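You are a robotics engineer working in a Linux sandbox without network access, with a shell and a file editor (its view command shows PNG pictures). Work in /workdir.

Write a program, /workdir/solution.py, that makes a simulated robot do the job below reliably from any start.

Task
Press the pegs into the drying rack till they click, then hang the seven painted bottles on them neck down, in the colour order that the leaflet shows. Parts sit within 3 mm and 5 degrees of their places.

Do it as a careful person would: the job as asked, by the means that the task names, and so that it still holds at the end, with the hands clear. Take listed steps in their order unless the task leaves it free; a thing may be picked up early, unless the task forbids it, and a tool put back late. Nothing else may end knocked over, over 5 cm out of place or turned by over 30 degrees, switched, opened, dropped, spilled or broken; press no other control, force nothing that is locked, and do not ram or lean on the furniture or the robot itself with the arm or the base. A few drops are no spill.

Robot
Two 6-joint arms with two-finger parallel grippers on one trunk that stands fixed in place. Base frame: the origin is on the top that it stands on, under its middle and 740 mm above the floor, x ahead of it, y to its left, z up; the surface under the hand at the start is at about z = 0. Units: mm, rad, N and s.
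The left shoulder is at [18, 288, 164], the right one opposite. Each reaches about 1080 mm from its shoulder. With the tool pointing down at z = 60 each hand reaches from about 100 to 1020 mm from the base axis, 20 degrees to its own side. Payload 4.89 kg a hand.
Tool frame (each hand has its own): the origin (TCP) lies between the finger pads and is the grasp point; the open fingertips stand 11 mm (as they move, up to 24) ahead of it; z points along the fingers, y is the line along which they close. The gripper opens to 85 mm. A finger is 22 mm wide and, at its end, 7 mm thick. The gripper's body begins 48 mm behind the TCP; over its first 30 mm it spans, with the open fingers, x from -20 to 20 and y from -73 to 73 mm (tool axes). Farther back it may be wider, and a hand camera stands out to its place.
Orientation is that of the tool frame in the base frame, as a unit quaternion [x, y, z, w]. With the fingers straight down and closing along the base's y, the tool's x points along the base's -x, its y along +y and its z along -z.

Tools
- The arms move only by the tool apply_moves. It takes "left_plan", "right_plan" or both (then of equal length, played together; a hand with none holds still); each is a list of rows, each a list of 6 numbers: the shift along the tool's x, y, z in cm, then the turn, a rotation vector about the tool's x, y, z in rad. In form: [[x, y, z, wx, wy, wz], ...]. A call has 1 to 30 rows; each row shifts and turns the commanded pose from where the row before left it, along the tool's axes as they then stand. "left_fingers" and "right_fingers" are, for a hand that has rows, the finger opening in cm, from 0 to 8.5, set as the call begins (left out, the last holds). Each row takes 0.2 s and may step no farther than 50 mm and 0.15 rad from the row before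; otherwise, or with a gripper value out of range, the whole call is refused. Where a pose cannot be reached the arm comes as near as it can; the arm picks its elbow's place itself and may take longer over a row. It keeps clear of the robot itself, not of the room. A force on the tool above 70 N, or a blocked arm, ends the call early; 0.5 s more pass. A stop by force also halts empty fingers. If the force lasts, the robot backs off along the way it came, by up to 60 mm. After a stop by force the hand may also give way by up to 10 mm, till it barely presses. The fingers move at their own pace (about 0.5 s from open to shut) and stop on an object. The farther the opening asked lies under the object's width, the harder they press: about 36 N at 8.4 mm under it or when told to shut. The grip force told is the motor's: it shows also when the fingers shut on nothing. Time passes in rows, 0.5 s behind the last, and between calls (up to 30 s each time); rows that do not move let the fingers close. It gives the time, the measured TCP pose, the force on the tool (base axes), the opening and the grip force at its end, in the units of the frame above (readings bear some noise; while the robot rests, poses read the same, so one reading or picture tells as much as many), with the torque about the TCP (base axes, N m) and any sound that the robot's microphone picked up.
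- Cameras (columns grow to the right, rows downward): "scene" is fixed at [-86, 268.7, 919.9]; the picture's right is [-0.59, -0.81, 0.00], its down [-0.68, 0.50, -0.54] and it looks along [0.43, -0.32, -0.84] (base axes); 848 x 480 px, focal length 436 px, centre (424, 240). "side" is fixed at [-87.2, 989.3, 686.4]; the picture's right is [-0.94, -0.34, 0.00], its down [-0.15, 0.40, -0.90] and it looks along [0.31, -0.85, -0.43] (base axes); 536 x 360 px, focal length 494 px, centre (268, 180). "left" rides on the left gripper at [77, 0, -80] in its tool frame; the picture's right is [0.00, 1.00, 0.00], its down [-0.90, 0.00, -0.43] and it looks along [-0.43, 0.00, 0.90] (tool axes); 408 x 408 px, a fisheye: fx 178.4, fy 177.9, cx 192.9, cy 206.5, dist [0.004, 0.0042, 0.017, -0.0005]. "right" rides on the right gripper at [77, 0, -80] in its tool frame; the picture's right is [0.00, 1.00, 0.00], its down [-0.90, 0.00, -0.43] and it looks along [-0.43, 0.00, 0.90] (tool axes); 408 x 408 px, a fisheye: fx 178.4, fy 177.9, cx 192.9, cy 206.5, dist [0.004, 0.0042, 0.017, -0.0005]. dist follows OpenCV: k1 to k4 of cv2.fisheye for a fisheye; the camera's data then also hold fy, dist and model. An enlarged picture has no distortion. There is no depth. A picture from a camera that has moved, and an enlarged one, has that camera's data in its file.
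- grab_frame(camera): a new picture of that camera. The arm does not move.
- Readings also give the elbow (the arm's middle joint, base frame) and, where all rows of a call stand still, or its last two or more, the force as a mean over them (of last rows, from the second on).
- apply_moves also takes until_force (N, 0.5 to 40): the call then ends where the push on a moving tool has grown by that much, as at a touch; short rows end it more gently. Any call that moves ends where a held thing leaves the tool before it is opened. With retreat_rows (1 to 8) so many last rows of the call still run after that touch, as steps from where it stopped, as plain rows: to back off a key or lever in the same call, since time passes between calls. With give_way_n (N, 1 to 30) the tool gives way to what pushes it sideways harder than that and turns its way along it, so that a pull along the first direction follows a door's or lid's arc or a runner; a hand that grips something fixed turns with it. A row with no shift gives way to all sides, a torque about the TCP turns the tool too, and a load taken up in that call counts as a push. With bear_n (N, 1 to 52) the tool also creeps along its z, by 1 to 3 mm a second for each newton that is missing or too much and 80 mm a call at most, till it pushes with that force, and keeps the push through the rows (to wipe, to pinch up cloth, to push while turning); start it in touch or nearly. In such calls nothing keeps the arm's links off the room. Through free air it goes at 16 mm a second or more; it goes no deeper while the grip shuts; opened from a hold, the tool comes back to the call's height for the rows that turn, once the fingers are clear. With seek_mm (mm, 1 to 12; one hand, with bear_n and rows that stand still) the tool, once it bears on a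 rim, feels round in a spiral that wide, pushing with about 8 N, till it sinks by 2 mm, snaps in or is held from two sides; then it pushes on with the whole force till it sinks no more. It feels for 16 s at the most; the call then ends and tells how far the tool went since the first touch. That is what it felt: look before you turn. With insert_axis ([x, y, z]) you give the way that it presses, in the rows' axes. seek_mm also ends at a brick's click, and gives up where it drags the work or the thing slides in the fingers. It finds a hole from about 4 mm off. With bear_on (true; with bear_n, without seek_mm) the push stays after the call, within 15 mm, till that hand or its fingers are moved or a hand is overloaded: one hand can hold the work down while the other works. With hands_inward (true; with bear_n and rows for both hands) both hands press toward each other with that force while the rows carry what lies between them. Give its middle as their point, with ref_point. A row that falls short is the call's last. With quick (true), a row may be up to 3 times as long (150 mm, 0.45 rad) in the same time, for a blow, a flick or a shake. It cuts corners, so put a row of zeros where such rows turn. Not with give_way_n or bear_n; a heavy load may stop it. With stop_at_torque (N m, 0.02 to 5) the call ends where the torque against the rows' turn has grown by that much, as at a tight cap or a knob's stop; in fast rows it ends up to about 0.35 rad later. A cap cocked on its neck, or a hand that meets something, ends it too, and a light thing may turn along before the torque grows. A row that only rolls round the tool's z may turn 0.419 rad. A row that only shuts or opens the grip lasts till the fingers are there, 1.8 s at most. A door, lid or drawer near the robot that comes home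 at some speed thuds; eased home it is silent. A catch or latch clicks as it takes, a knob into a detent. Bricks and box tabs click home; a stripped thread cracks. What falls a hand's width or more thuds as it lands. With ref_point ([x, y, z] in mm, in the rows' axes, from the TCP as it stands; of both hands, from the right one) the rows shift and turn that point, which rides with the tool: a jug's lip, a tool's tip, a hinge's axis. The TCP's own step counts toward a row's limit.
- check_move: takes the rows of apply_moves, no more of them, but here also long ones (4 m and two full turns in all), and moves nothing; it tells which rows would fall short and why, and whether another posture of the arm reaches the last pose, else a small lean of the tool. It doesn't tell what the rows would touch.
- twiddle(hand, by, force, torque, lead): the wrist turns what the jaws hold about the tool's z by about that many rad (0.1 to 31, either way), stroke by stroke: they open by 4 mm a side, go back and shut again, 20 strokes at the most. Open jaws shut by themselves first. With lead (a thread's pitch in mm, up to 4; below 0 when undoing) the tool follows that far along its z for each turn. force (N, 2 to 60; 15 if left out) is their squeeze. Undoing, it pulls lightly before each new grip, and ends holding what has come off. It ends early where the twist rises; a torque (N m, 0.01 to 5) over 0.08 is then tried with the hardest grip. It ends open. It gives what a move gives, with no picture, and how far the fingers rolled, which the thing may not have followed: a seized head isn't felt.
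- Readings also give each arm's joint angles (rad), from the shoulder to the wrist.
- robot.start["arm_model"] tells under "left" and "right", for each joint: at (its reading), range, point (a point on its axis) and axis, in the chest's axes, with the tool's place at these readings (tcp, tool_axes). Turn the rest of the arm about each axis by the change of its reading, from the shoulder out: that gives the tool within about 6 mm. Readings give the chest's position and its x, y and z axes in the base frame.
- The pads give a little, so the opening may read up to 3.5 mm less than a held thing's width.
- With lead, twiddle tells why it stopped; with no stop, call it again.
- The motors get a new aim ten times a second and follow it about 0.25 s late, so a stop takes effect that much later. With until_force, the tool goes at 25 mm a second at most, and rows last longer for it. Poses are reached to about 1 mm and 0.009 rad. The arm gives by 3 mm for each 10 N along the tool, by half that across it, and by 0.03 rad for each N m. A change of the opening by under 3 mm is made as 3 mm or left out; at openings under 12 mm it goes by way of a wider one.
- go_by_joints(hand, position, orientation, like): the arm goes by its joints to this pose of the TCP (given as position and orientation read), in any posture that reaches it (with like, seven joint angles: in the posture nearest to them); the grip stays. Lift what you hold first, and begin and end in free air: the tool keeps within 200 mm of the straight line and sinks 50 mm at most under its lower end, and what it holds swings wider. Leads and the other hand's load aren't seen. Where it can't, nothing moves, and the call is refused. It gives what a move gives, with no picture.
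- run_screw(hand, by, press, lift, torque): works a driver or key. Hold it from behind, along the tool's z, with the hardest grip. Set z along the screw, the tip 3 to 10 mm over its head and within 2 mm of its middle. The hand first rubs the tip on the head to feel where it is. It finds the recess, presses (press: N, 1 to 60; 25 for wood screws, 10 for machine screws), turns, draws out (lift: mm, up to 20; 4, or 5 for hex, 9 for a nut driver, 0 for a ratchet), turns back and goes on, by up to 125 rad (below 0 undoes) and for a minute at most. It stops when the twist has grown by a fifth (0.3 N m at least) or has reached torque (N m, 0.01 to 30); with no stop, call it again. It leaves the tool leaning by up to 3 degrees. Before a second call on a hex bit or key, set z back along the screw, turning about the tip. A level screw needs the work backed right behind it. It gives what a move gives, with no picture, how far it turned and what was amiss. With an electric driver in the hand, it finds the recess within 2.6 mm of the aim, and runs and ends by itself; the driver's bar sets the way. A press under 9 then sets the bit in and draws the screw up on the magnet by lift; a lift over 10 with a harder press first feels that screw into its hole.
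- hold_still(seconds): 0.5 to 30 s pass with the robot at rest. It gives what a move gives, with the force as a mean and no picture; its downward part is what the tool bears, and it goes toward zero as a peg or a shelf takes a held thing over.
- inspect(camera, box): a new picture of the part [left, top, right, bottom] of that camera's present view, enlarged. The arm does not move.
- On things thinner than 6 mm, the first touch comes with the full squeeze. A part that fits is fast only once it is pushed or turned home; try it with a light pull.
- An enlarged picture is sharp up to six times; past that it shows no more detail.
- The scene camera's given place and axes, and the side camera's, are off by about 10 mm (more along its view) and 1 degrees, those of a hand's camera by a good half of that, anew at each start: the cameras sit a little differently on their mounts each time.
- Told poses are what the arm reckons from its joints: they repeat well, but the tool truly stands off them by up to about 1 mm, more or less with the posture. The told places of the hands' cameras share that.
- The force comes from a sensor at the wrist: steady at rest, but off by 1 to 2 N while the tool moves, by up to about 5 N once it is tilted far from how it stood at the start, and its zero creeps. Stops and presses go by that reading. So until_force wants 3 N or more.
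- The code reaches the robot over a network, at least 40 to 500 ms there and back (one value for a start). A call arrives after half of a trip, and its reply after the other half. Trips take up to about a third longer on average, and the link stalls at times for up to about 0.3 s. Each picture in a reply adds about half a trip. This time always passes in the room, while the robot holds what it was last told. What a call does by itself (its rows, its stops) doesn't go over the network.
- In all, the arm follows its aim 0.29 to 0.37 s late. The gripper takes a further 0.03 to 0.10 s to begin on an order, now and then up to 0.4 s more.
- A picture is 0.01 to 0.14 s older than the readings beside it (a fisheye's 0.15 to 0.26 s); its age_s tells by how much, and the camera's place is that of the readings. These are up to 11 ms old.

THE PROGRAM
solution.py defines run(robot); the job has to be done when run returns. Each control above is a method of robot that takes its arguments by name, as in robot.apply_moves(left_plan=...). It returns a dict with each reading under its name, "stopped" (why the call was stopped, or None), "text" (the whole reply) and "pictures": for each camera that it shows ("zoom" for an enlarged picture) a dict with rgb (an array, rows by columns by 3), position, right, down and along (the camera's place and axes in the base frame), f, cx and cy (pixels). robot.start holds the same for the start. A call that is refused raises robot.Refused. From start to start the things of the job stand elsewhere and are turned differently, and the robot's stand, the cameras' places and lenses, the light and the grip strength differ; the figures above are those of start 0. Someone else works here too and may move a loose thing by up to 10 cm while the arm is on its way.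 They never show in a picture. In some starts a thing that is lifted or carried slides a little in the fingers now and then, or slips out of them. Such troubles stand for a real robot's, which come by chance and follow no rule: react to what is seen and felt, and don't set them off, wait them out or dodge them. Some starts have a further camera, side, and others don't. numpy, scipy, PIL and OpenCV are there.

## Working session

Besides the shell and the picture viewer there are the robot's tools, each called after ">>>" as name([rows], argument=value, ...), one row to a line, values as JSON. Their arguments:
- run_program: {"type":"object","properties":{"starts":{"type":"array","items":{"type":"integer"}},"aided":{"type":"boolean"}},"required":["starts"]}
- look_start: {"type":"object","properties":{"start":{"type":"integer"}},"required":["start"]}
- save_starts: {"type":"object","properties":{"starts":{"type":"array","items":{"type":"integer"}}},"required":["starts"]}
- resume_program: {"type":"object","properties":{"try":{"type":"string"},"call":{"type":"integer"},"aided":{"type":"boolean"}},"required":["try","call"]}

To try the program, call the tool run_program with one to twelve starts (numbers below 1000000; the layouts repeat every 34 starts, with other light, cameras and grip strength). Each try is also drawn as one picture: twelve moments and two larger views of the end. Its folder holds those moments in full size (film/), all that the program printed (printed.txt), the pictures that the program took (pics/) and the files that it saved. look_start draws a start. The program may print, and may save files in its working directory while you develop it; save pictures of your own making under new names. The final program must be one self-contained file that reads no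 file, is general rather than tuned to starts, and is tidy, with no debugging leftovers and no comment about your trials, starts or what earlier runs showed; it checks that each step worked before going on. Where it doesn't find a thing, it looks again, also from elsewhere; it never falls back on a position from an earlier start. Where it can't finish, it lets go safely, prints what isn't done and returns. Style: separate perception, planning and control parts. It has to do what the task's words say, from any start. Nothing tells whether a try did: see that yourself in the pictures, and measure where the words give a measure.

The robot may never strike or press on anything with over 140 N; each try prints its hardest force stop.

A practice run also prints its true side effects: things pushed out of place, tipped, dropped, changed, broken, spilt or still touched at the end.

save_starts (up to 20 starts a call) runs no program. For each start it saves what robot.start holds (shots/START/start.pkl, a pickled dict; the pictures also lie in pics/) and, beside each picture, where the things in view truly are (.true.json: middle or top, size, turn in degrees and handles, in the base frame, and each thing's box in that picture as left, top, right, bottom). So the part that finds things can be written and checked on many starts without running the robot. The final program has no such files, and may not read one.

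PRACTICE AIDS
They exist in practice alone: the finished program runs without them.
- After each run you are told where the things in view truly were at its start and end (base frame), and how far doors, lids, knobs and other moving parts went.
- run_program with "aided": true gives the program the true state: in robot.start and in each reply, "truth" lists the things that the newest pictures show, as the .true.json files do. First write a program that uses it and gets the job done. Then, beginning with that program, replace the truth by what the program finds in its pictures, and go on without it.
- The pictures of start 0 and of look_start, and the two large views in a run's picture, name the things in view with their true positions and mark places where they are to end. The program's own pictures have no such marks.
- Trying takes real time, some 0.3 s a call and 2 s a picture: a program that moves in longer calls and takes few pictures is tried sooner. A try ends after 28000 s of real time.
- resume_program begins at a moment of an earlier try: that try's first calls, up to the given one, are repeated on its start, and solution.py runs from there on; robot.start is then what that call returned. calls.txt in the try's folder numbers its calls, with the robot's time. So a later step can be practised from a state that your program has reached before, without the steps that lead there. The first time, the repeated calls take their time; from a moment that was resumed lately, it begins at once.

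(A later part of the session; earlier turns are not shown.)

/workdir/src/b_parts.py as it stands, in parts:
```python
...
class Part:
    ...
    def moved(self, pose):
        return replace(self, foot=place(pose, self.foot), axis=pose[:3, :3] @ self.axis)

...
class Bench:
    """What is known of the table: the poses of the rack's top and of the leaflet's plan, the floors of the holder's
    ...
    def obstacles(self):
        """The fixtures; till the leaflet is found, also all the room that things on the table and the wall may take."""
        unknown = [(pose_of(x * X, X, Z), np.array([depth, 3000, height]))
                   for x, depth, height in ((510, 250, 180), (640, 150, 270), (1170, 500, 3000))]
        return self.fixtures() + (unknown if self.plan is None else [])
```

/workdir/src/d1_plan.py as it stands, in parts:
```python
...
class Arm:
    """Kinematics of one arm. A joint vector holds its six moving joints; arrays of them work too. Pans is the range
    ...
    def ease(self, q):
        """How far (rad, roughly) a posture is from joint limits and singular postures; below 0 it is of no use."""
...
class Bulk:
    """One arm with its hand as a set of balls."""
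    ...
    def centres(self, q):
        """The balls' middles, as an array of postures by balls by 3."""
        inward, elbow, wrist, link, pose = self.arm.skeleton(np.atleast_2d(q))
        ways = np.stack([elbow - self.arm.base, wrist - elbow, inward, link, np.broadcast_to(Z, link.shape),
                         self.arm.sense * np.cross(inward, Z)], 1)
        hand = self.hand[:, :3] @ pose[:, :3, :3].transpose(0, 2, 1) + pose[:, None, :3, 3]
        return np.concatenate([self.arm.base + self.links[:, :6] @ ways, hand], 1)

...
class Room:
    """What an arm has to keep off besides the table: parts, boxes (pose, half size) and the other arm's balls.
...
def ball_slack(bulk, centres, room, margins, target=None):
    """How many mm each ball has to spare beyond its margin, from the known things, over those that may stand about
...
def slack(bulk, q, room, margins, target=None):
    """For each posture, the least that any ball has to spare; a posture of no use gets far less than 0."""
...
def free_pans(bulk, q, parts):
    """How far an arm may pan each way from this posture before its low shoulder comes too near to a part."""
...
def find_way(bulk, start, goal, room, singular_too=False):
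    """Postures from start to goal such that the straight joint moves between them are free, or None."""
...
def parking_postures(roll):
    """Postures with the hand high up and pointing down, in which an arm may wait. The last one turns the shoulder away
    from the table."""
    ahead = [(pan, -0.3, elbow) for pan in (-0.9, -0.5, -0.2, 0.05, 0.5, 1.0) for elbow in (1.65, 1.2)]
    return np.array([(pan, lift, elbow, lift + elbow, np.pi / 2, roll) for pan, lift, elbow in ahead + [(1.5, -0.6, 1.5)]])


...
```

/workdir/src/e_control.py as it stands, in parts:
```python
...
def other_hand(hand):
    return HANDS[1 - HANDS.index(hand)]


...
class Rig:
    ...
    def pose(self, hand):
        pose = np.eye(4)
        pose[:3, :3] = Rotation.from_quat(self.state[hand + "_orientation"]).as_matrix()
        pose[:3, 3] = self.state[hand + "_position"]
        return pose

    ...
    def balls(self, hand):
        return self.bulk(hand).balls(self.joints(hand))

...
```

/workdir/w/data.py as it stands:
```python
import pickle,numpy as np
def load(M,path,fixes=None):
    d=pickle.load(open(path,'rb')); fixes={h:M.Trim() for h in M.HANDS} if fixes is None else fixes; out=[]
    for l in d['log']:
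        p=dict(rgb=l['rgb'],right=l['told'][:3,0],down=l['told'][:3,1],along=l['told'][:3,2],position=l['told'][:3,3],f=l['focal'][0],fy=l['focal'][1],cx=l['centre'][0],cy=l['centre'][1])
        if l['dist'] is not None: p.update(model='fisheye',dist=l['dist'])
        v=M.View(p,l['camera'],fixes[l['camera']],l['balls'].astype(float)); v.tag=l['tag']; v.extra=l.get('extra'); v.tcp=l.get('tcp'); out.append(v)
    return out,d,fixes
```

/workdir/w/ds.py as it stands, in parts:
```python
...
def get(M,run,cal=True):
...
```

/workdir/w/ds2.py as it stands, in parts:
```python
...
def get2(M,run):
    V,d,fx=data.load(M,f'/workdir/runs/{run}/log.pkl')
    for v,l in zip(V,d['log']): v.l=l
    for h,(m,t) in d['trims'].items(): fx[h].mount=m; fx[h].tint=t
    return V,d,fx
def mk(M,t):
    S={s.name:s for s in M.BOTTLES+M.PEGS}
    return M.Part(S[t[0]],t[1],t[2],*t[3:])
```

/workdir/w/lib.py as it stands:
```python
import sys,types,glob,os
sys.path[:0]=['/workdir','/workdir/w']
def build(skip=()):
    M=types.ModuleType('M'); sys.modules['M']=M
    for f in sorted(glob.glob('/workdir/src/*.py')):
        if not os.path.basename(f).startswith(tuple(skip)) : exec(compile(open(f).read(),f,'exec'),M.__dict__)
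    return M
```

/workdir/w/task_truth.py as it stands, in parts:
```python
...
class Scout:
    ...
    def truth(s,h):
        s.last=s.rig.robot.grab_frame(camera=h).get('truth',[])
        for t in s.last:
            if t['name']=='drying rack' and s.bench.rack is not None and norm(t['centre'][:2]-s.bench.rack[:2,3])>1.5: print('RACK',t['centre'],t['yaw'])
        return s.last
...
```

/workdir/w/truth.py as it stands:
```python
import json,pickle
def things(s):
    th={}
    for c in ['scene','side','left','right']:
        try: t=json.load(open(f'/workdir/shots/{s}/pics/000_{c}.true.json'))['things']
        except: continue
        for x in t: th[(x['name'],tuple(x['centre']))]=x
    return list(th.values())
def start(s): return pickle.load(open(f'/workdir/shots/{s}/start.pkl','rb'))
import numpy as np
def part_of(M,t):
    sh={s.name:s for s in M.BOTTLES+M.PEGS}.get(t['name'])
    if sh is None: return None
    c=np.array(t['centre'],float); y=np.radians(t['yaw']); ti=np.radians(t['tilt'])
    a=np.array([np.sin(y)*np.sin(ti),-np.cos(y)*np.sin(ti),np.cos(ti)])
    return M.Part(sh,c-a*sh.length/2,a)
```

```bash
cd /workdir; ls runs/023_start2064 | head -20; grep -v check_move runs/023_start2064/calls.txt | tail -12 | cut -c1-250; tail -3 runs/023_start2064/calls.txt | cut -c1-250; cat src/e_control.py; cat w/dev.py | head -120
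```

```text
calls.txt
film
film.png
log.pkl
out.txt
pics
printed.txt
solution.py
290 490.1 s apply_moves
292 493.3 s apply_moves
294 498.6 s apply_moves
295 504.0 s apply_moves
297 507.1 s apply_moves
298 507.2 s inspect
299 507.3 s inspect
300 509.9 s apply_moves
301 513.9 s apply_moves
302 515.5 s apply_moves
303 517.0 s apply_moves
304 519.2 s apply_moves
314 631.9 s check_move
315 643.0 s check_move
316 643.1 s check_move


# ======================================================================================
# Control: moves, grips and pictures
# ======================================================================================

class Dropped(Trouble):
    """What a hand held has left it."""


class Blocked(Trouble):
    """An arm finds no way to where it is wanted."""

    weight = 1


class Moved(Trouble):
    """Something is not where it was seen before."""


class Lacking(Moved):
    """A wanted part is not found, or no hand can get at it."""

    weight = 8


def other_hand(hand):
    return HANDS[1 - HANDS.index(hand)]


def eased_shares(length):
    """Shares of a move that is so many full rows long, reached row by row with a soft start and end."""
    count = 1
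    while True:
        index = np.arange(count)
        speed = np.minimum(np.minimum(0.35 * (index + 1), 0.09 * (count - index) ** 1.7), 1)
        if speed.sum() >= length:
            return np.cumsum(speed) / speed.sum()
        count += 1


class Rig:
    """The robot's controls in terms of poses and postures, with the newest readings."""

    ROW_SHIFT, ROW_TURN, ROW_JOINT, MOST_ROWS = 44.0, 0.135, 0.16, 30

    def __init__(self, robot):
        self.robot, self.state = robot, robot.start
        chest = np.array(self.state["chest position"])
        self.arms = {hand: Arm(self.state["arm_model"][hand], chest) for hand in HANDS}
        self.aim = {hand: self.pose(hand) for hand in HANDS}
        self.load = {hand: None for hand in HANDS}
        self.trims = {hand: Trim() for hand in HANDS}
        self.lens = {hand: View(self.state["pictures"][hand], hand, Trim(), NO_BALLS) for hand in HANDS}
        self.told_mount = {hand: np.linalg.inv(self.pose(hand)) @ self.lens[hand].told for hand in HANDS}

    def pose(self, hand):
        pose = np.eye(4)
        pose[:3, :3] = Rotation.from_quat(self.state[hand + "_orientation"]).as_matrix()
        pose[:3, 3] = self.state[hand + "_position"]
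        return pose

    def height_over(self, hand, pose):
        return self.pose(hand)[2, 3] - pose[2, 3]

    def joints(self, hand):
        return np.array(self.state[hand + "_joint angles"])[Arm.MOVING]

    def gap(self, hand):
        return self.state[hand + "_finger_gap"]

    def force(self, hand):
        return np.array(self.state.get(hand + "_mean force", self.state[hand + "_wrist_force"]))

    def mount(self, hand):
        """The pose of the hand's camera in its tool frame."""
        return self.told_mount[hand] @ self.trims[hand].mount

    def bulk(self, hand, gap=None):
        """The arm as it is, or as wide as it gets when the fingers go to that opening."""
        return Bulk(self.arms[hand], np.clip(max(self.gap(hand), gap or 0), 0, 85), self.load[hand])

    def balls(self, hand):
        return self.bulk(hand).balls(self.joints(hand))

    def held(self, hand):
        """The hand's load where it is in the room."""
        return self.load[hand].moved(self.pose(hand))

    def rows(self, hand, poses):
        poses = [self.aim[hand]] + list(poses)
        return [(step_between(a, b) * [0.1, 0.1, 0.1, 1, 1, 1]).tolist() for a, b in zip(poses, poses[1:])]

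    def play(self, hand, poses, gap=None, **options):
        """One call through these poses. Returns why it stopped early, or None."""
        if gap is not None:
            options[hand + "_fingers"] = float(np.clip(gap, 0, 85)) / 10
        try:
            self.state = self.robot.apply_moves(**{hand + "_plan": self.rows(hand, poses)}, **options)
        except self.robot.Refused as refusal:
            raise Blocked(f"a move was refused: {refusal}") from None
        stopped = self.state["stopped"]
        self.aim[hand] = self.pose(hand) if stopped else poses[-1]
        return stopped

    def run_along(self, hand, pose_at, length, rest, gap=None):
        """Play a move, given as a function of its share done, that is so many full rows long. After rows of rest the
        arm has settled, and its next move is reckoned from where it is measured to be."""
        pieces = int(length / (self.MOST_ROWS - 8 - rest)) + 1
        for piece in range(pieces):
            poses = [pose_at((piece + share) / pieces) for share in eased_shares(length / pieces)]
            stopped = self.play(hand, poses + poses[-1:] * (rest if piece == pieces - 1 else 0), gap)
            if stopped:
                return stopped
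        if rest:
            self.aim[hand] = self.pose(hand)
        return None

    def would_reach(self, hand, way):
        """Ask the robot whether it would go through these postures without falling short."""
        done = np.r_[0, np.cumsum(travel(way[:-1], way[1:]) + 1e-6)]
        shares = np.linspace(0, done[-1], self.MOST_ROWS + 1)[1:]
        poses = self.arms[hand].pose(np.stack([np.interp(shares, done, joint) for joint in np.transpose(way)], 1))
        try:
            return "fall short" not in self.robot.check_move(**{hand + "_plan": self.rows(hand, poses)})["text"]
        except self.robot.Refused:
            return False

    def follow(self, hand, way, gap=None, pace=1.0):
        """Go through these postures. Returns why it stopped early, or None."""
        arm = self.arms[hand]
        dense = np.concatenate([np.linspace(a, b, 40)[1:] for a, b in zip(way, way[1:])])
        dense = np.r_[[way[0]], dense]
        poses = arm.pose(dense)
        turns = Rotation.from_matrix(poses[:-1, :3, :3].transpose(0, 2, 1) @ poses[1:, :3, :3]).magnitude()
        effort = np.max([norm(np.diff(poses[:, :3, 3], axis=0)) / self.ROW_SHIFT, turns / self.ROW_TURN,
                         np.abs(np.diff(dense, axis=0)).max(1) / self.ROW_JOINT], 0) / pace + 1e-9
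        done = np.r_[0, np.cumsum(effort)]

        def pose_at(share):
            return arm.pose([np.interp(share * done[-1], done, joint) for joint in dense.T])

        return self.run_along(hand, pose_at, done[-1], 1, gap)

    def slide(self, hand, goal, speed=120.0, gap=None, rest=1):
        """Go straight to a pose, at most so many mm a second. Returns why it stopped early, or None."""
        start = self.aim[hand]
        step = step_between(start, goal)
        length = max(norm(step[:3]) / min(0.2 * speed, self.ROW_SHIFT), norm(step[3:]) / (0.7 * self.ROW_TURN))
        return self.run_along(hand, lambda share: start @ pose_from_vector(share * step), length, rest, gap)

    def feel(self, hand, goal, force, step=4.0):
        """Go slowly and straight toward a pose till the push has grown by that force. Returns why it stopped, or None."""
        start = self.aim[hand]
        way = step_between(start, goal)
        count = int(np.clip(np.ceil(norm(way[:3]) / step), 1, self.MOST_ROWS))
        return self.play(hand, [start @ pose_from_vector(way * (i + 1) / count) for i in range(count)], until_force=force)

    def press(self, hand, force, seconds):
        """Push along the fingers with that force. Tells whether something was heard to snap in."""
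        self.play(hand, [self.aim[hand]] * round(seconds / 0.2), bear_n=force)
        self.aim[hand] = backed_off(self.pose(hand), -0.3 * norm(self.force(hand)))
        return any(sound in self.state["text"].partition("heard")[2] for sound in ("snap", "click"))

    def weigh(self, hand):
        """The force with which the resting tool is pulled down."""
        self.play(hand, [self.aim[hand]] * 3)
        return -self.force(hand)[2]

    def set_gap(self, hand, gap):
        self.play(hand, [self.aim[hand]] * 3, gap)
        return self.gap(hand)

    def swing(self, hand, q):
        """Go to a posture by the joints, which may pass singular postures."""
        pose = self.arms[hand].pose(q)
        self.state = self.robot.go_by_joints(hand=hand, position=pose[:3, 3].tolist(), like=np.insert(q, 2, 0).tolist(),
                                             orientation=Rotation.from_matrix(pose[:3, :3]).as_quat().tolist())
        self.aim[hand] = self.pose(hand)

    def view_of(self, picture, camera):
        balls = np.concatenate([self.balls(hand) for hand in HANDS])
        return View(picture, camera, self.trims[camera], np.r_[balls[balls[:, 4] != LOAD, :4], TRUNK])

    def picture(self, camera):
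        return self.view_of(self.robot.grab_frame(camera=camera)["pictures"][camera], camera)

    def close_up(self, hand, points, border=10.0):
        """An enlarged picture by a hand's camera that holds these points and so many mm around them."""
        lens, camera = self.lens[hand], self.pose(hand) @ self.mount(hand)
        points = np.atleast_2d(points)
        pixels = lens.project(points, camera)
        pad = (border * lens.focal[0] / norm(points - camera[:3, 3]))[:, None]
        low, high = (pixels - pad).min(0), (pixels + pad).max(0)
        middle, half = np.clip((low + high) / 2, 50, lens.size - 50), np.clip((high - low) / 2, 22, 125)
        box = np.r_[np.maximum(middle - half, 0), np.minimum(middle + half, lens.size)].round().astype(int).tolist()
        return self.view_of(self.robot.inspect(camera=hand, box=box)["pictures"]["zoom"], hand)


# ---- development logging ----
import pickle,contextlib,traceback,sys,time
_run=run
def run(robot):
    LOG=[]; J=[]; np.set_printoptions(suppress=True,precision=1,linewidth=250)
    def T(): return round(J[0].rig.state['time'])
    ji=Job.__init__
    def init(s,r): ji(s,r); J.append(s)
    Job.__init__=init
    vo=Rig.view_of
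    def view_of(s,pic,cam):
        v=vo(s,pic,cam); f=sys._getframe(); names=[]
        while f: names.append(f.f_code.co_name); f=f.f_back
        tag=[n for n in names if n in('overview','trim_cameras','read_leaflet','second_look','confirm','measure_load','sight_place','look_at_rack')]
        tag={'overview':'tile','trim_cameras':'cal','measure_load':'load'}.get(tag[0],tag[0]) if tag else ''
        LOG.append(dict(tag=tag,camera=cam,rgb=v.rgb,told=v.told,focal=v.focal,centre=v.centre,dist=v.dist,balls=v.balls.astype(np.float32),tcp=s.pose(cam),tcps={h:s.pose(h) for h in HANDS},time=s.state['time'],gap=s.gap(cam),
            held={h:(p.shape.name,p.foot,p.axis) for h in HANDS if s.load[h] is not None for p in [s.held(h)]},
            parts=[(p.shape.name,p.foot,p.axis,p.colour) for p in J[0].bench.parts],truth=s.last_truth))
        return v
    Rig.view_of=view_of; Rig.last_truth=None
    class R:
        def __getattr__(s,k):
            f=getattr(robot,k)
            if k not in('inspect','grab_frame'): return f
            def g(**a):
                r=f(**a); Rig.last_truth=r.get('truth'); return r
            return g
    def near(p):
        ts=[t for t in Rig.last_truth or [] if t['name']==p.shape.name]
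        if not ts: return ''
        t=min(ts,key=lambda t:norm(t['centre']-p.middle)); return f" err {p.middle-t['centre']} tilt {np.degrees(angle_between(p.axis,Z)):.1f}/{t['tilt']}"
    def wrap(owner,name,say):
        f=owner[name] if isinstance(owner,dict) else getattr(owner,name)
        def g(*a,**k):
            r=f(*a,**k); m=say(r,*a,**k)
            if m: print(T(),name,m)
            return r
        owner.__setitem__(name,g) if isinstance(owner,dict) else setattr(owner,name,g)
    G=globals(); last={}
    wrap(G,'refit',lambda r,*a,**k:last.update(fit=r[1]))
    wrap(G,'fit_outline',lambda r,*a,**k:last.update(out=r))
    cs=lambda f:f'c{f.clarity:.2f}/{f.seen:.1f}'
    wrap(G,'calibrate',lambda r,*a:f'{r[0][:3,3]} {np.degrees(np.arctan2(r[0][1,0],r[0][0,0])):.2f} {r[1]}')
    wrap(G,'fit_load',lambda r,V,p,t:f'{len(V)} {cs(r[1])} foot {(r[0].foot-p.foot)@t[:3,:3]} end {(r[0].end-p.end)@t[:3,:3]}'+near(r[0]))
    wrap(Scout,'search',lambda r,s,*a:f'{s.bench.order} missing {[(k[0].name,k[1]) for k in s.bench.missing()]} '+str([(str(p),p.middle.round().tolist(),'L'*int(p.lying)) for p in s.bench.loose if p.shape in BOTTLES or p.lying]))
    wrap(Scout,'confirm',lambda r,s,h,p:f'{cs(last["fit"])} {r.middle-p.middle}'+near(r))
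    wrap(Scout,'sight_place',lambda r,s,h,i,*a:f'{a} {cs(last["out"])} {r@s.rig.pose(h)[:3,:3]}')
    wrap(Scout,'hanging_at',lambda r,s,V,i:f'{i} {cs(last["fit"])} '+(f'{r} {r.middle-s.bench.hung_bottle(i).middle}'+near(r) if r else 'none'))
    wrap(Job,'next_errand',lambda r,s:f'==== {r[0]} {r[1].part} {r[1].part.middle.round()} {r[1].pick.hand} {r[1].pick.grip.height:.0f} {r[1].pick.grip.load.axis} > {r[1].mount.hand} {r[1].mount.grip.load.axis}')
    wrap(Rig,'feel',lambda r,s,h,g,f,**k:f'short {(g[:3,3]-s.pose(h)[:3,3])@g[:3,:3]} F {s.force(h)} rot {1000*step_between(s.pose(h),g)[3:]}' if r else '')
    wrap(Rig,'press',lambda r,s,h,*a:f'{r} z {s.pose(h)[2,3]-24:.1f} F {s.force(h)}')
    wrap(Rig,'weigh',lambda r,s,h:f'{r:.1f}')
    wrap(Rig,'would_reach',lambda r,s,h,w:'' if r else f'NO {h} {np.round(w[-1],2).tolist()}')
    wrap(G,'rack_move',lambda r,V,rack,c:f'{cs(last["out"])} '+('none' if r is None else f'{(r@rack)[:3,3]} by {(r@rack-rack)[:3,3]}'))
    wrap(Handler,'set_down',lambda r,s,h:'done')
    with open('out.txt','w',buffering=1) as f, contextlib.redirect_stdout(f):
        try: _run(R())
        except Exception: traceback.print_exc(file=f)
        print('END',T())
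    B=J[0].bench
    pickle.dump(dict(log=LOG,rack=B.rack,plan=B.plan,slots=B.slots,order=B.order,trims={h:(t.mount,t.tint) for h,t in J[0].rig.trims.items()}),open('log.pkl','wb'))
    print('\n'.join(l[:160] for l in open('out.txt').read().split('\n') if l and not l[0].isdigit())[-900:])
```

```bash
cd /workdir; cat > solution.py <<'EOF'
import pickle
def run(robot):
    s={k:v for k,v in robot.start.items() if k!='pictures'}
    pickle.dump(s,open('state.pkl','wb'))
    for k in s:
        if 'joint' in k or 'position' in k or 'gap' in k: print(k,s[k])
EOF
cat w/fake.py | head -150; cat w/t9.py
```

```text
"""kinematic stand-in for the robot, to try planning offline"""
import sys,copy; sys.path.insert(0,'/workdir/w')
import numpy as np
from truth import start,things
class Fake:
    class Refused(Exception): pass
    def __init__(s,n,M):
        s.M=M; s.n=n; s.start=start(n); s.start['truth']=things(n); s.st={k:v for k,v in s.start.items() if k not in('pictures',)}
        s.arms={h:M.Arm(s.start['arm_model'][h],np.array(s.start['chest position'])) for h in M.HANDS}; s.calls=0
        s.T={h:s.arms[h].pose(np.array(s.st[h+'_joint angles'])[M.Arm.MOVING]) for h in M.HANDS}
        s.mount={h:np.linalg.inv(s.T[h])@M.View(s.start['pictures'][h],h,M.Trim(),None).told for h in M.HANDS}
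    def setq(s,h,q):
        s.T[h]=T=s.arms[h].pose(q); s.st[h+'_joint angles']=list(np.insert(q,2,0)); s.st[h+'_position']=list(T[:3,3]); s.st[h+'_orientation']=list(s.M.Rotation.from_matrix(T[:3,:3]).as_quat())
    def apply_moves(s,**k):
        s.calls+=1
        for h in s.M.HANDS:
            if h+'_plan' in k:
                rows=k[h+'_plan']; assert 1<=len(rows)<=30,len(rows); T=s.T[h]
                for r in rows:
                    r=np.array(r); assert np.linalg.norm(r[:3])<=5 and np.linalg.norm(r[3:])<=0.15,r
                    T=T@s.M.pose_from_vector(r*[10,10,10,1,1,1])
                if np.abs(rows).max()>1e-9: s.setq(h,s.arms[h].joints(T))
                s.st['time']+=0.2*len(rows)+0.7
                if h+'_fingers' in k:
                    g=k[h+'_fingers']*10
                    if g==0 and len(rows)==3: g=sys._getframe(3).f_locals.get('width',0)
                    s.st[h+'_finger_gap']=g
        s.st['text']='heard: snap' if 'bear_n' in k else '';s.st['stopped']=None
        if 'until_force' in k and sys._getframe(3).f_code.co_name in('press_peg','hang_bottle'):
            h=[h for h in s.M.HANDS if h+"_plan" in k][0]; back=8 if sys._getframe(3).f_code.co_name=='hang_bottle' else 6
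            s.setq(h,s.arms[h].joints(s.M.shifted(s.T[h],back*s.M.Z))); s.st['stopped']='touch'
        if 0: pass
        return dict(s.st)
    def go_by_joints(s,hand,position,orientation,like):
        s.setq(hand,np.array(like)[s.M.Arm.MOVING]); s.st['time']+=1.5; return dict(s.st)
    def pic(s,h):
        p=dict(s.start['pictures'][h]); C=s.T[h]@s.mount[h]; p['right'],p['down'],p['along'],p['position']=C[:3].T; return p
    def grab_frame(s,camera): return dict(pictures={camera:s.pic(camera)})
    def inspect(s,camera,box): return dict(pictures={'zoom':s.pic(camera)})
    def check_move(s,**k): return dict(text='every row is in reach')
# kinematic run of the real Job with perception replaced by the truth
import sys,time,io,contextlib,os
from ds import *
from fake import Fake
from truth import things
for n in map(int,sys.argv[1:]):
    M=build(); th=things(n); P=truth_parts(M,th); rack=true_rack(M,th)
    pegs=sorted([p for p in P if p.shape in M.PEGS],key=lambda p:p.foot[1]); bc=np.mean([p.middle for p in pegs],0)-[110,0,0]
    bot=[p for p in P if p.shape in M.BOTTLES]
    for p in bot:
        if p.lying and p.axis@(p.middle-bc)<0: p.foot,p.axis=p.end,-p.axis
    order='black pink black pink white blue pink'.split(); rnd=np.random.default_rng(n)
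    for sh,cols in ((M.CORDIAL,order[:3]),(M.MINI,order[3:])):
        for p,c in zip([p for p in bot if p.shape is sh],rnd.permutation(cols)): p.colour=str(c)
    L=([t for t in th if 'leaflet' in t['name'] and 'drying' in t['name']]+[dict(centre=[rack[0,3]+335,rack[1,3]-90,133],yaw=-90)])[0]
    f=M.heading(np.radians(L['yaw']+90)); left=np.cross(M.Z,f); up=np.cos(0.54)*M.Z+np.sin(0.54)*f
    plan=M.pose_of(np.array(L['centre'])*[1,1,0]-96*f+64.5*up-126*left,up,np.cross(up,left))
    M.find_rack=lambda v:rack; M.standing_bottles=lambda v,r:[b for b in bot if not b.lying]; M.rack_tint=lambda v,r:np.zeros(3); cal=[]
    def calibrate(V,r,t): cal.append(len(V)); return rack,dict(left=9,right=9)
    M.calibrate=calibrate; M.find_holder=lambda v,r:np.array([p.foot for p in pegs]); M.standing_pegs=lambda v,s:list(pegs); M.find_plan=lambda v,s:plan
    M.rack_move=lambda *a:np.eye(4); M.read_plan=lambda *a:order; M.find_bottles=lambda v,r:list(bot)
    S=M.Scout; S.second_look=lambda s,v,p:[]; S.confirm=lambda s,h,p:(pegs.remove(p) if p in pegs else bot.remove(p) if p in bot else None) or p; S.measure_load=lambda *a,**k:None; S.sight_place=lambda *a:np.zeros(3); S.hanging_at=lambda s,v,i:s.bench.hung_bottle(i)
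    la=S.look_around; looks=[]
    def look(s,*a): r=la(s,*a); looks.append(len(r)); return r
    S.look_around=look
    if os.environ.get('HOOK'): exec(open(os.environ['HOOK']).read())
    t=time.time(); fk=Fake(n,M); o=io.StringIO()
    with contextlib.redirect_stdout(o):
        try: M.run(fk)
        except Exception as e: print('CRASH',repr(e))
    print(n,round(fk.st['time']),fk.calls,round(time.time()-t),looks,o.getvalue().replace('All pegs are pressed home and all bottles hang.\n','OK')[:500].replace('\n',' | '),flush=True)
```

>>> resume_program(try="023_start2064", call=304, aided=true)

```text
start 2064: the program ran to its end; ended at 519 s after 0 calls; force stops 0; side effects: dry bottle2 is still touched; picture: runs/024_start2064/film.png
truly, at the start (base frame, mm): mini bottle middle [227.0, -595.0, 59.0], turned -163.0 degrees; mini bottle middle [222.0, -674.0, 59.0], turned -163.0 degrees; mini bottle middle [262.0, -389.0, 59.0], turned 34.0 degrees; mini bottle middle [274.0, -473.0, 59.0], turned 156.0 degrees; cordial bottle middle [368.0, -645.0, 74.0], turned -76.0 degrees; cordial bottle middle [347.0, -386.0, 74.0], turned -111.0 degrees; cordial bottle middle [395.0, -558.0, 74.0], turned -38.0 degrees; short peg middle [460.0, -399.0, 80.0], turned -90.0 degrees; short peg middle [460.0, -483.0, 80.0], turned -90.0 degrees; short peg middle [460.0, -525.0, 80.0], turned -90.0 degrees; short peg middle [460.0, -651.0, 80.0], turned -90.0 degrees; long peg middle [460.0, -441.0, 95.0], turned -90.0 degrees; long peg middle [460.0, -567.0, 95.0], turned -90.0 degrees; long peg middle [460.0, -609.0, 95.0], turned -90.0 degrees; fingertip dauber middle [432.0, -25.0, 50.0], turned -90.0 degrees; bottle board middle [350.0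, -525.0, 22.0], turned -90.0 degrees
truly, at the end (base frame, mm): mini bottle middle [222.0, -595.0, 59.0], turned -163.0 degrees; mini bottle middle [218.0, -674.0, 59.0], turned -162.0 degrees; mini bottle middle [300.0, -240.0, 401.0], turned -140.0 degrees; mini bottle middle [244.0, -81.0, 98.0], turned 84.0 degrees; cordial bottle middle [364.0, -644.0, 74.0], turned -75.0 degrees; cordial bottle middle [340.0, -385.0, 74.0], turned -110.0 degrees; cordial bottle middle [390.0, -557.0, 74.0], turned -38.0 degrees; short peg middle [244.0, -80.0, 75.0], turned -31.0 degrees; short peg middle [244.0, -150.0, 75.0], turned -32.0 degrees; short peg middle [244.0, -220.0, 75.0], turned -45.0 degrees; short peg middle [244.0, -290.0, 75.0], turned -45.0 degrees; long peg middle [316.0, -185.0, 90.0], turned -44.0 degrees; long peg middle [316.0, -255.0, 90.0], turned -48.0 degrees; long peg middle [316.0, -115.0, 90.0], turned -17.0 degrees; drying rack middle [280.0, -185.0, 14.0], turned -90.0 degrees; drying rack leaflet middle [616.0, -287.0, 133.0], turned -89.0 degrees
left_position [284.2, -215.7, 427.6]
left_finger_gap 39.2
left_joint angles [1.037, 0.072, 0.0, 1.676, 2.569, 1.587, 1.59]
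right_position [346.1, -335.3, 329.6]
right_finger_gap 44.4
right_joint angles [-0.642, 0.321, 0.0, 2.019, 0.192, 1.122, 2.431]
right joints allow a turn about the tool's z of [0.524, -5.411]
chest position [0.1, 0.1, 163.9]
```

```bash
cd /workdir; cp w/solution_022.py solution.py; cat w/ds.py | head -60; cat w/ds2.py; ls runs/024_start2064; cat w/mk.sh
```

```text
from lib import *
import data,numpy as np,cv2,mont,time,pickle,os,truth
np.set_printoptions(suppress=True,precision=2,linewidth=220)
RUNS=[f'011_start{s}' for s in (40,42,47,51,55,64,67,37,34,48,36,61)]+[f'009_start{s}' for s in (12,8,6,0,14,22)]
def true_rack(M,th):
    P=np.array([t['centre'] for t in th if 'peg' in t['name']])
    return M.pose_of([280 if P[:,0].mean()>430 else 230,round((P[:,1].max()-126+340-15)/50)*50+15,28.],M.X,M.Z)
def get(M,run,cal=True):
    V,d,fx=data.load(M,f'/workdir/runs/{run}/log.pkl')
    for v,l in zip(V,d['log']): v.l=l
    if cal:
        f=f'/workdir/runs/{run}/fix.pkl'
        if os.path.exists(f):
            for h,m in pickle.load(open(f,'rb')).items(): fx[h].mount=m; fx[h].tint=M.rack_tint([v for v in V if v.tag=='cal' and v.camera==h],true_rack(M,d['truth']))
    return V,d,fx

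def truth_parts(M,th):
    src=open('/workdir/w/task_truth.py').read(); exec(src[:src.index('class Scout')],M.__dict__)
    return [p for p in map(M.part_of,th) if p is not None]
def draw(M,v,parts,col=(0,255,0),im=None):
    im=v.rgb[...,::-1].copy() if im is None else im
    for p in parts:
        if not v.holds(v.project(p.point(np.linspace(0,p.shape.length,4)))).any(): continue
        tr=M.Trace(v,*M.part_outline(p,v.eye),np.zeros((0,4)))
        for q in v.project(tr.points): cv2.circle(im,tuple(int(x) for x in q.round()),1,col,-1)
    return im
from ds import *
def get2(M,run):
    V,d,fx=data.load(M,f'/workdir/runs/{run}/log.pkl')
    for v,l in zip(V,d['log']): v.l=l
    for h,(m,t) in d['trims'].items(): fx[h].mount=m; fx[h].tint=t
    return V,d,fx
def mk(M,t):
    S={s.name:s for s in M.BOTTLES+M.PEGS}
    return M.Part(S[t[0]],t[1],t[2],*t[3:])
calls.txt
film
film.png
printed.txt
solution.py
state.pkl
#!/bin/sh
cd /workdir; cat src/*.py "$@" > solution.py
```

```bash
cd /workdir; cat src/b_parts.py | sed -n 60,160p; cat w/lib.py; grep -n "class Bench" -A60 src/*.py | cut -d- -f3- | head -90
```

```text
        return self.foot + np.multiply.outer(height, self.axis)

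    @property
    def middle(self):
        return self.point(self.shape.length / 2)

    @property
    def end(self):
        return self.point(self.shape.length)

    @property
    def lying(self):
        return abs(self.axis[2]) < 0.7

    @property
    def fallen_peg(self):
        return self.lying and self.shape in PEGS

    def moved(self, pose):
        return replace(self, foot=place(pose, self.foot), axis=pose[:3, :3] @ self.axis)

    def reversed(self):
        return replace(self, foot=self.end, axis=-self.axis)

    def __str__(self):
        return f"{self.colour} {self.shape.name}".strip()


@dataclass
class Bench:
    """What is known of the table: the poses of the rack's top and of the leaflet's plan, the floors of the holder's
    slots, the colour for each place of the rack, the loose parts, by place the pegs and bottles that are in the rack,
    the places where a peg has clicked, and those at which it is in doubt what is there."""

    rack: np.ndarray = None
    plan: np.ndarray = None
    slots: np.ndarray = None
    order: list = field(default_factory=lambda: [""] * len(HOLES))
    loose: list = field(default_factory=list)
    pegs: dict = field(default_factory=dict)
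    bottles: dict = field(default_factory=dict)
    clicked: set = field(default_factory=set)
    doubtful: set = field(default_factory=set)

    @property
    def mounted(self):
        return [*self.pegs.values(), *self.bottles.values()]

    @property
    def parts(self):
        return self.loose + self.mounted

    def hole(self, index):
        return place(self.rack, HOLES[index])

    def seated_peg(self, index):
        return Part(PEG_FOR[index], self.hole(index) - HOLE_DEPTH * Z, Z)

    def hung_bottle(self, index):
        peg = self.pegs.get(index) or self.seated_peg(index)
        return Part(BOTTLE_FOR[index], peg.end + BASE_THICKNESS * peg.axis, -peg.axis, self.order[index])

    def move_rack(self, move):
        self.rack = move @ self.rack
        for parts in (self.pegs, self.bottles):
            parts.update({index: part.moved(move) for index, part in parts.items()})

    def wanted(self):
        """How many parts of each shape and colour the rack still lacks."""
        return Counter([(shape, "") for index, shape in enumerate(PEG_FOR) if index not in self.pegs]
                       + [(shape, self.order[index]) for index, shape in enumerate(BOTTLE_FOR) if index not in self.bottles])

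    def missing(self):
        """Those of the wanted parts that have not been found."""
        return self.wanted() - Counter((part.shape, part.colour) for part in self.loose)

    def fixtures(self):
        """Boxes (pose, half size) around the rack, the holder and the leaflet, as far as they are found. The leaflet's takes in the row of
        leaflets to its left, and the wall stands behind them."""
        boxes = []
        if self.rack is not None:
            boxes.append((shifted(self.rack, -RACK_SIZE[2] / 2 * Z), RACK_SIZE / 2))
        if self.slots is not None:
            along = self.slots[-1] - self.slots[0]
            boxes.append((pose_of(self.slots.mean(0) * [1, 1, 0] + HOLDER_TOP / 2 * Z, along, Z),
                          np.array([norm(along) / 2 + 24, HOLDER_WIDTH / 2, HOLDER_TOP / 2])))
        if self.plan is not None:
            half = np.r_[LEAFLET_SIZE / 2 + [0, 600], 60]
            boxes.append((self.plan @ pose_from_vector([half[0] - PLAN_UP, PLAN_RIGHT + 600, -60, 0, 0, 0]), half))
            boxes.append((pose_of(self.plan[:3, 3] + 660 * X, X, Z), np.array([500, 3000, 3000])))
        return boxes

    def obstacles(self):
        """The fixtures; till the leaflet is found, also all the room that things on the table and the wall may take."""
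        unknown = [(pose_of(x * X, X, Z), np.array([depth, 3000, height]))
                   for x, depth, height in ((510, 250, 180), (640, 150, 270), (1170, 500, 3000))]
        return self.fixtures() + (unknown if self.plan is None else [])
import sys,types,glob,os
sys.path[:0]=['/workdir','/workdir/w']
def build(skip=()):
    M=types.ModuleType('M'); sys.modules['M']=M
    for f in sorted(glob.glob('/workdir/src/*.py')):
        if not os.path.basename(f).startswith(tuple(skip)) : exec(compile(open(f).read(),f,'exec'),M.__dict__)
    return M
src/b_parts.py:89:class Bench:
    """What is known of the table: the poses of the rack's top and of the leaflet's plan, the floors of the holder's
    slots, the colour for each place of the rack, the loose parts, by place the pegs and bottles that are in the rack,
    the places where a peg has clicked, and those at which it is in doubt what is there."""

    rack: np.ndarray = None
    plan: np.ndarray = None
    slots: np.ndarray = None
    order: list = field(default_factory=lambda: [""] * len(HOLES))
    loose: list = field(default_factory=list)
    pegs: dict = field(default_factory=dict)
    bottles: dict = field(default_factory=dict)
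    clicked: set = field(default_factory=set)
    doubtful: set = field(default_factory=set)

    @property
    def mounted(self):
        return [*self.pegs.values(), *self.bottles.values()]

    @property
    def parts(self):
        return self.loose + self.mounted

    def hole(self, index):
        return place(self.rack, HOLES[index])

    def seated_peg(self, index):
        return Part(PEG_FOR[index], self.hole(index) - HOLE_DEPTH * Z, Z)

    def hung_bottle(self, index):
        peg = self.pegs.get(index) or self.seated_peg(index)
        return Part(BOTTLE_FOR[index], peg.end + BASE_THICKNESS * peg.axis, -peg.axis, self.order[index])

    def move_rack(self, move):
        self.rack = move @ self.rack
        for parts in (self.pegs, self.bottles):
            parts.update({index: part.moved(move) for index, part in parts.items()})

    def wanted(self):
        """How many parts of each shape and colour the rack still lacks."""
        return Counter([(shape, "") for index, shape in enumerate(PEG_FOR) if index not in self.pegs]
                       + [(shape, self.order[index]) for index, shape in enumerate(BOTTLE_FOR) if index not in self.bottles])

    def missing(self):
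        """Those of the wanted parts that have not been found."""
        return self.wanted() - Counter((part.shape, part.colour) for part in self.loose)

    def fixtures(self):
        """Boxes (pose, half size) around the rack, the holder and the leaflet, as far as they are found. The leaflet's takes in the row of
        leaflets to its left, and the wall stands behind them."""
        boxes = []
        if self.rack is not None:
            boxes.append((shifted(self.rack, -RACK_SIZE[2] / 2 * Z), RACK_SIZE / 2))
        if self.slots is not None:
            along = self.slots[-1] - self.slots[0]
            boxes.append((pose_of(self.slots.mean(0) * [1, 1, 0] + HOLDER_TOP / 2 * Z, along, Z),
                          np.array([norm(along) / 2 + 24, HOLDER_WIDTH / 2, HOLDER_TOP / 2])))
        if self.plan is not None:
            half = np.r_[LEAFLET_SIZE / 2 + [0, 600], 60]
            boxes.append((self.plan @ pose_from_vector([half[0] - PLAN_UP, PLAN_RIGHT + 600, -60, 0, 0, 0]), half))
            boxes.append((pose_of(self.plan[:3, 3] + 660 * X, X, Z), np.array([500, 3000, 3000])))
```

```bash
cd /workdir/w; cat > q51.py <<'EOF'
from ds2 import *
M=build(); V,d,fx=get2(M,'023_start2064')
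st=pickle.load(open('/workdir/runs/024_start2064/state.pkl','rb'))
arms={h:M.Arm(start_model,np.array(st['chest position'])) for h in M.HANDS for start_model in [truth.start(2064)['arm_model'][h] if 0 else (st.get('arm_model') or truth.start(2064%34)['arm_model'])[h]]}
l=d['log'][-1]
B=M.Bench(rack=d['rack'],plan=d['plan'],slots=d['slots'],order=d['order']); B.loose=[mk(M,p) for p in l['parts']]
q={h:np.array(st[h+'_joint angles'])[M.Arm.MOVING] for h in M.HANDS}
held=mk(M,l['held']['right']); load=held.moved(np.linalg.inv(arms['left'].pose(q['left'])))
bulk={'left':M.Bulk(arms['left'],39.2,load),'right':M.Bulk(arms['right'],44.4)}
for h in M.HANDS: arms[h].pans=M.free_pans(bulk[h],q[h],B.parts); print(h,arms[h].pans,arms[h].ease(q[h]))
def room(h): o=M.other_hand(h); return M.Room(B.parts,B.obstacles(),bulk[o].balls(q[o]))
if __name__=='__main__':
  for h in M.HANDS:
    s=M.ball_slack(bulk[h],bulk[h].centres(q[h]),room(h),M.PASSING)[0]
    print(h,s.min(1),[bulk[h].group[i] for i in s.argmin(1)])
    places=M.parking_postures(np.clip(q[h][5],-2,2)); sl=M.slack(bulk[h],places,room(h),M.PASSING); print(sl)
    for p in places[sl>=0]:
        t=time.time(); w=M.find_way(bulk[h],q[h],p,room(h)); print(p,None if w is None else len(w),round(time.time()-t,1))
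EOF
python q51.py
```

```text
left (np.float64(-2.97206), np.float64(2.97206)) 1.1263400000000001
right (np.float64(-2.97206), np.float64(2.97206)) 0.5633300000000001
left [ 88.9  207.47  29.67] [np.int64(0), np.int64(6), np.int64(6)]
[83.41 83.41 83.41 83.41 83.41 83.41 83.41 83.41 83.41 83.41 83.41 83.41 83.41]
[-0.9  -0.3   1.65  1.35  1.57  1.59] 2 0.0
[-0.9  -0.3   1.2   0.9   1.57  1.59] 2 0.0
[-0.5  -0.3   1.65  1.35  1.57  1.59] 2 0.0
[-0.5  -0.3   1.2   0.9   1.57  1.59] 2 0.0
[-0.2  -0.3   1.65  1.35  1.57  1.59] 2 0.0
[-0.2  -0.3   1.2   0.9   1.57  1.59] 2 0.0
[ 0.05 -0.3   1.65  1.35  1.57  1.59] 2 0.0
[ 0.05 -0.3   1.2   0.9   1.57  1.59] 2 0.0
[ 0.5  -0.3   1.65  1.35  1.57  1.59] 2 0.0
[ 0.5  -0.3   1.2   0.9   1.57  1.59] 2 0.0
[ 1.   -0.3   1.65  1.35  1.57  1.59] 2 0.0
[ 1.   -0.3   1.2   0.9   1.57  1.59] 2 0.0
[ 1.5  -0.6   1.5   0.9   1.57  1.59] 2 0.0
right [ 4.22  6.08 29.67] [np.int64(4), np.int64(4), np.int64(5)]
[-23.53 -23.53  26.3   26.3   70.88  70.88  20.13  30.61 -61.18 -22.02 -92.07 -24.86  73.78]
[-0.5  -0.3   1.65  1.35  1.57  2.  ] None 1.6
[-0.5  -0.3   1.2   0.9   1.57  2.  ] None 1.6
[-0.2  -0.3   1.65  1.35  1.57  2.  ] None 1.5
[-0.2  -0.3   1.2   0.9   1.57  2.  ] None 1.6
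[ 0.05 -0.3   1.65  1.35  1.57  2.  ] None 1.6
[ 0.05 -0.3   1.2   0.9   1.57  2.  ] None 1.6
[ 1.5  -0.6   1.5   0.9   1.57  2.  ] None 1.5
```

```bash
cd /workdir; cat src/g_scout.py; cat runs/022_start2072/printed.txt | cut -c1-200
```

```text
class Scout:
    """Takes the cameras about, and keeps the bench true to what they see."""

    SPOTS = (("left", 130), ("left", 400), ("right", -130), ("right", -400), ("right", -660), ("left", -130))
    SHIFTS = ((0, 0, 0), (-80, 130, 0), (50, -110, 0))

    def __init__(self, rig, mover, bench):
        self.rig, self.mover, self.bench = rig, mover, bench
        self.shifts = itertools.cycle(self.SHIFTS)

    def overview(self):
        """Pictures of the whole table from above, each part of it from two or three standpoints, and from other ones
        than the last time."""
        views, shift = [], next(self.shifts)
        for hand, y in self.SPOTS:
            spot = np.array([330.0, y, 0]) + shift
            if self.mover.look_from([hand], spot, (460, 540), (0, 0.25, 0.5, 0.75), lambda poses, lines: -4000 * lines[:, 2]):
                views += [self.rig.close_up(hand, spot + [dx, dy, 0], 165) for dx in (-130, 130) for dy in (-115, 115)]
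        return views

    def overviews(self, first=None):
        """Yields the given overview, and then a few fresh ones for as long as they are asked for."""
        yield first or self.overview()
        for _ in self.SHIFTS[1:]:
            yield self.overview()

    def look_around(self, hands, points, border, count, distances, leans, earlier=(), side=None):
        """Pictures of these points from standpoints as unlike each other, and the earlier views', as can be; if a side
        is given, from that side."""
        middle, views = np.mean(points, 0), []

        def novelty(poses, lines):
            known = [*earlier, *views]
            turned = np.min([angle_between(poses[:, :3, 1], view.pose[:3, 0]) for view in known] or [0], 0)
            apart = np.min([angle_between(lines, middle - view.eye) for view in known] or [0], 0)
            worth = 900 * np.minimum(turned, 1.5) + 1500 * np.minimum(apart, 0.6)
            return worth if side is None else np.where(lines @ side < -0.55, worth, -np.inf)

        for _ in range(count):
            hand = self.mover.look_from(hands, middle, distances, leans, novelty)
            if hand:
                views.append(self.rig.close_up(hand, points, border))
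        return views

    def free_room(self, parts=()):
        """The room that loose parts cannot be in: the fixtures, the robot's feet, and these parts."""
        feet = [(pose_of(arm.base * [1, 1, 0], X, Z), np.array([60, 60, 200])) for arm in self.rig.arms.values()]
        return Room([*parts, *self.bench.mounted], [*self.bench.fixtures(), *feet])

    def survey(self):
        """Find the rack, the holder and the leaflet, trim the cameras, and find the loose parts."""
        bench, mover, views = self.bench, self.mover, []
        mover.guard_shoulders()
        for hand in HANDS:
            mover.unfold(hand)
        for fresh in self.overviews():
            views += fresh
            bench.rack = find_rack(views) if views else None
            if bench.rack is not None:
                break
        else:
            raise Trouble("the rack is not found")
        bench.loose = standing_bottles(fresh, self.free_room())
        mover.limit_pans()
        self.trim_cameras(views)
        for views in self.overviews(fresh):
            slots = find_holder(views, self.free_room())
            pegs = [] if slots is None else standing_pegs(views, slots)
            plan = find_plan(views, part_balls(pegs))
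            if plan is not None and len(pegs) >= len(HOLES) - 1:
                break
        else:
            raise Trouble("the leaflet or the pegs' holder is not found")
        bench.slots, bench.plan = slots, plan
        bench.loose += pegs
        self.search(views)

    def trim_cameras(self, overview):
        """Find each hand camera's true mount and its tint, and the rack's exact pose, from pictures of its holes."""
        bench, views = self.bench, {hand: [] for hand in HANDS}
        overview = [view for view in overview if view.shows(place(bench.rack, HOLES)).sum() >= 3]
        wanting = dict.fromkeys(HANDS, 5)
        for _ in range(3):
            for hand, count in wanting.items():
                views[hand] += self.look_around([hand], place(bench.rack, HOLES), 22, count, (250, 320, 390), (0, 0.4, 0.7), views[hand])
            bench.rack, agreeing = calibrate(views["left"] + views["right"] + overview, bench.rack, self.rig.trims)
            wanting = {hand: 2 for hand in HANDS if agreeing[hand] < 4 or not views[hand]}
            if not wanting:
                break
        if min(agreeing.values()) < 3:
            raise Trouble("a camera gets too few good sights of the rack")
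        for hand in HANDS:
            own = views[hand] or [view for view in overview if view.camera == hand]
            self.rig.trims[hand].tint = rack_tint(own, bench.rack)

    def read_leaflet(self, views=()):
        """Read the colour order; where these views do not show it all, from near by."""
        bench, close = self.bench, []
        for _ in range(4):
            order = read_plan(views, bench.plan, part_balls(bench.parts))
            if all(order):
                bench.order = order
                return
            discs = place(bench.plan, PLAN_SCALE * HOLES)
            close += self.look_around(HANDS, discs, 130, 2, (330, 400), (0.2, 0.4, 0.65), close, bench.plan[:3, 2])
            plan, views = find_plan(close, part_balls(bench.parts)), close
            bench.plan = bench.plan if plan is None else plan
        raise Trouble("the leaflet's colour order cannot be read")

    def search(self, views=None):
        """Find the loose parts afresh, looking again from elsewhere while some are missing."""
        bench, pegs, bottles = self.bench, [], []
        if views is None:
            self.mover.guard_shoulders()
        for views in self.overviews(views):
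            pegs = max(self.loose_pegs(views), pegs, key=len)
            fresh = [settle(both, bottle, [])[0] if (both := self.second_look(views, bottle)) else bottle
                     for bottle in find_bottles(views, self.free_room(pegs))]
            bottles = fresh + [old for old in bottles if not any(overlap(old, new) for new in fresh) and not is_gone(views, old)]
            wanted = Counter(shape for shape, _ in bench.wanted().elements())
            bench.loose = [part for shape, count in wanted.items()
                           for part in [part for part in pegs + bottles if part.shape is shape][:count]]
            if not all(bench.order):
                self.read_leaflet(views)
            if bench.missing() and len(bench.loose) == wanted.total():
                self.read_leaflet()
            if not bench.missing():
                break
        self.mover.limit_pans()

    def loose_pegs(self, views):
        """The pegs in the holder. If they are too few, the holder may have shifted, or some have been dropped."""
        bench = self.bench
        wanted = Counter(shape for shape, _ in bench.wanted().elements() if shape in PEGS)
        pegs = standing_pegs(views, bench.slots) if wanted else []
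        slots = find_holder(views, self.free_room()) if len(pegs) < wanted.total() else None
        if slots is not None and len(standing := standing_pegs(views, slots)) > len(pegs):
            bench.slots, pegs = slots, standing
        if len(pegs) < wanted.total():
            lacking = wanted - Counter(peg.shape for peg in pegs)
            room = self.free_room(pegs)
            strays = stray_pegs(views, lacking, bench.rack, room)[:lacking.total() + 2]
            fitted = [settle(self.second_look(views, peg) or views, peg, room.parts) for peg in strays]
            pegs += clearest(fitted, room.parts, 0.55)[:lacking.total()]
        return pegs

    def second_look(self, views, part):
        """For a part that only one standpoint shows: that view and one from another, which tell how high it rests."""
        points = part.point(np.linspace(0, part.shape.length, 5))
        views = views_of(views, points)
        if sum(view.shows(points).mean() for view in views) > 1.7:
            return []
        return views + self.look_around(HANDS, points, part.shape.radius + 20, 1, (330, 420, 520), (0, 0.3, 0.6), views)

    def confirm(self, hand, part):
        """Where a loose part is seen to be from close by; it and its neighbours have to be still in their places."""
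        rig, bench = self.rig, self.bench
        wide = rig.picture(hand)
        for bottle in bench.loose:
            if bottle.shape in BOTTLES and norm(bottle.middle - part.middle) < 220 and is_gone([wide], bottle, bench.parts):
                raise Moved(f"the {bottle} is no longer in its place")
        view = rig.close_up(hand, [part.foot, part.end], part.shape.radius + 15)
        seen, fit = refit([view], part, 1.5 if part.shape in PEGS else 3, bench.parts)
        if part.shape in BOTTLES and fit.clarity < 0.8:
            settled = settle([view], seen, [other for other in bench.parts if other is not part])
            seen, fit = settled if settled[1].clarity > fit.clarity + 0.07 else (seen, fit)
        if fit.clarity < (0.59 if part.fallen_peg else 0.5):
            raise Moved(f"the {part} is not seen in its place")
        if abs(seen.middle[2] - part.middle[2]) > 6:
            part.foot, part.axis = seen.foot, seen.axis
            raise Trouble(f"the {part} rests at another height than it seemed from afar")
        return seen

    def measure_load(self, hand, helper=None):
        """See how the load lies in the fingers, with the hand's own camera and that of a helper."""
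        rig, part = self.rig, self.rig.held(hand)
        views = [rig.close_up(one, [part.foot, part.end], part.shape.radius + 15) for one in (hand, helper) if one]
        seen, fit = fit_load(views, part, rig.pose(hand))
        if fit.clarity > 0.45:
            rig.load[hand] = seen.moved(np.linalg.inv(rig.pose(hand)))

    def sees_end_on(self, hand):
        """Whether a hand's camera looks so nearly along the bottle in it that the base hides the neck."""
        load, eye = self.rig.load[hand], self.rig.mount(hand)[:3, 3]
        return load.shape in BOTTLES and angle_between(load.axis, load.middle - eye) < 0.3

    def post_helper(self, hand):
        """Aim the other hand's camera at this hand's load from the side, so that it sees how that has swung between the
        pads. Returns that hand, or None."""
        closing = self.rig.pose(hand)[:3, 1]
        return self.mover.look_past(other_hand(hand), self.rig.held(hand).end - 30 * Z, (280, 360), (0.7, 1.0, 1.25),
                                    lambda poses, lines: 4000 * np.abs(lines @ closing))

    def sight_place(self, hand, index, helper=None):
        """How far a laden hand's camera, or its helper's, sees a hole of the rack or the peg in it off its known place."""
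        rig, bench = self.rig, self.bench
        hole, peg, others = bench.hole(index), bench.pegs.get(index), [*bench.parts, rig.held(hand)]
        view = rig.close_up(helper or hand, [hole, peg.end] if peg else hole, 25)
        if peg:
            fit = refit([view], peg, 1.5, others, rise=0.3, lean=0.001)[1]
        else:
            fit = fit_outline([view], lambda move, eye: ring(place(move, hole), Z, HOLE_RADIUS, 32), pose_of(hole, X, Z),
                              [2, 2, 0, 0, 0, 0], part_balls(others))
        if fit.clarity < 0.35 and fit.seen > 0.7:
            rig.arms[hand].failed.append(rig.joints(hand))
            raise Moved(f"the {peg or 'hole'} is not seen in its place")
        top = peg.end if peg else hole
        return (place(fit.move, top) - top) * [1, 1, 0] * (fit.clarity > 0.55 and fit.seen > 0.45)

    def look_at_rack(self):
        """Pictures of the rack and what is on it from three sides, by which its pose is brought up to date."""
        bench, hands = self.bench, [hand for hand in HANDS if self.rig.load[hand] is None]
        for border in (35, 130):
            corners = place(bench.rack, np.r_[HOLES, HOLES + 150 * Z])
            views = self.look_around(hands, corners, border, 3, (340, 420, 500), (0.3, 0.55, 0.8))
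            move = rack_move(views, bench.rack, bench.mounted)
            if move is not None:
                bench.move_rack(move)
                break
        return views

    def hanging_at(self, views, index):
        """The bottle that these views show on that peg, or None."""
        bench = self.bench
        others = [bottle for place_index, bottle in bench.bottles.items() if place_index != index]
        seen, fit = refit(views, bench.hung_bottle(index), 2, others, rise=1.5, lean=0.015)
        return seen if fit.clarity > 0.5 else None
Setback: the short peg has left the left hand.
Setback: the short peg is not seen in its place.
Setback: no part that is wanted next is in reach.
Setback: no part that is wanted next is in reach.
Setback: no part that is wanted next is in reach.
Stopping: there were too many setbacks in a row.
Not done: the short peg for place 6 is not pressed home; the cordial bottle for place 1 is not hung; the cordial bottle for place 2 is not hung; the cordial bottle for place 3 is not hung; the mini bo
```

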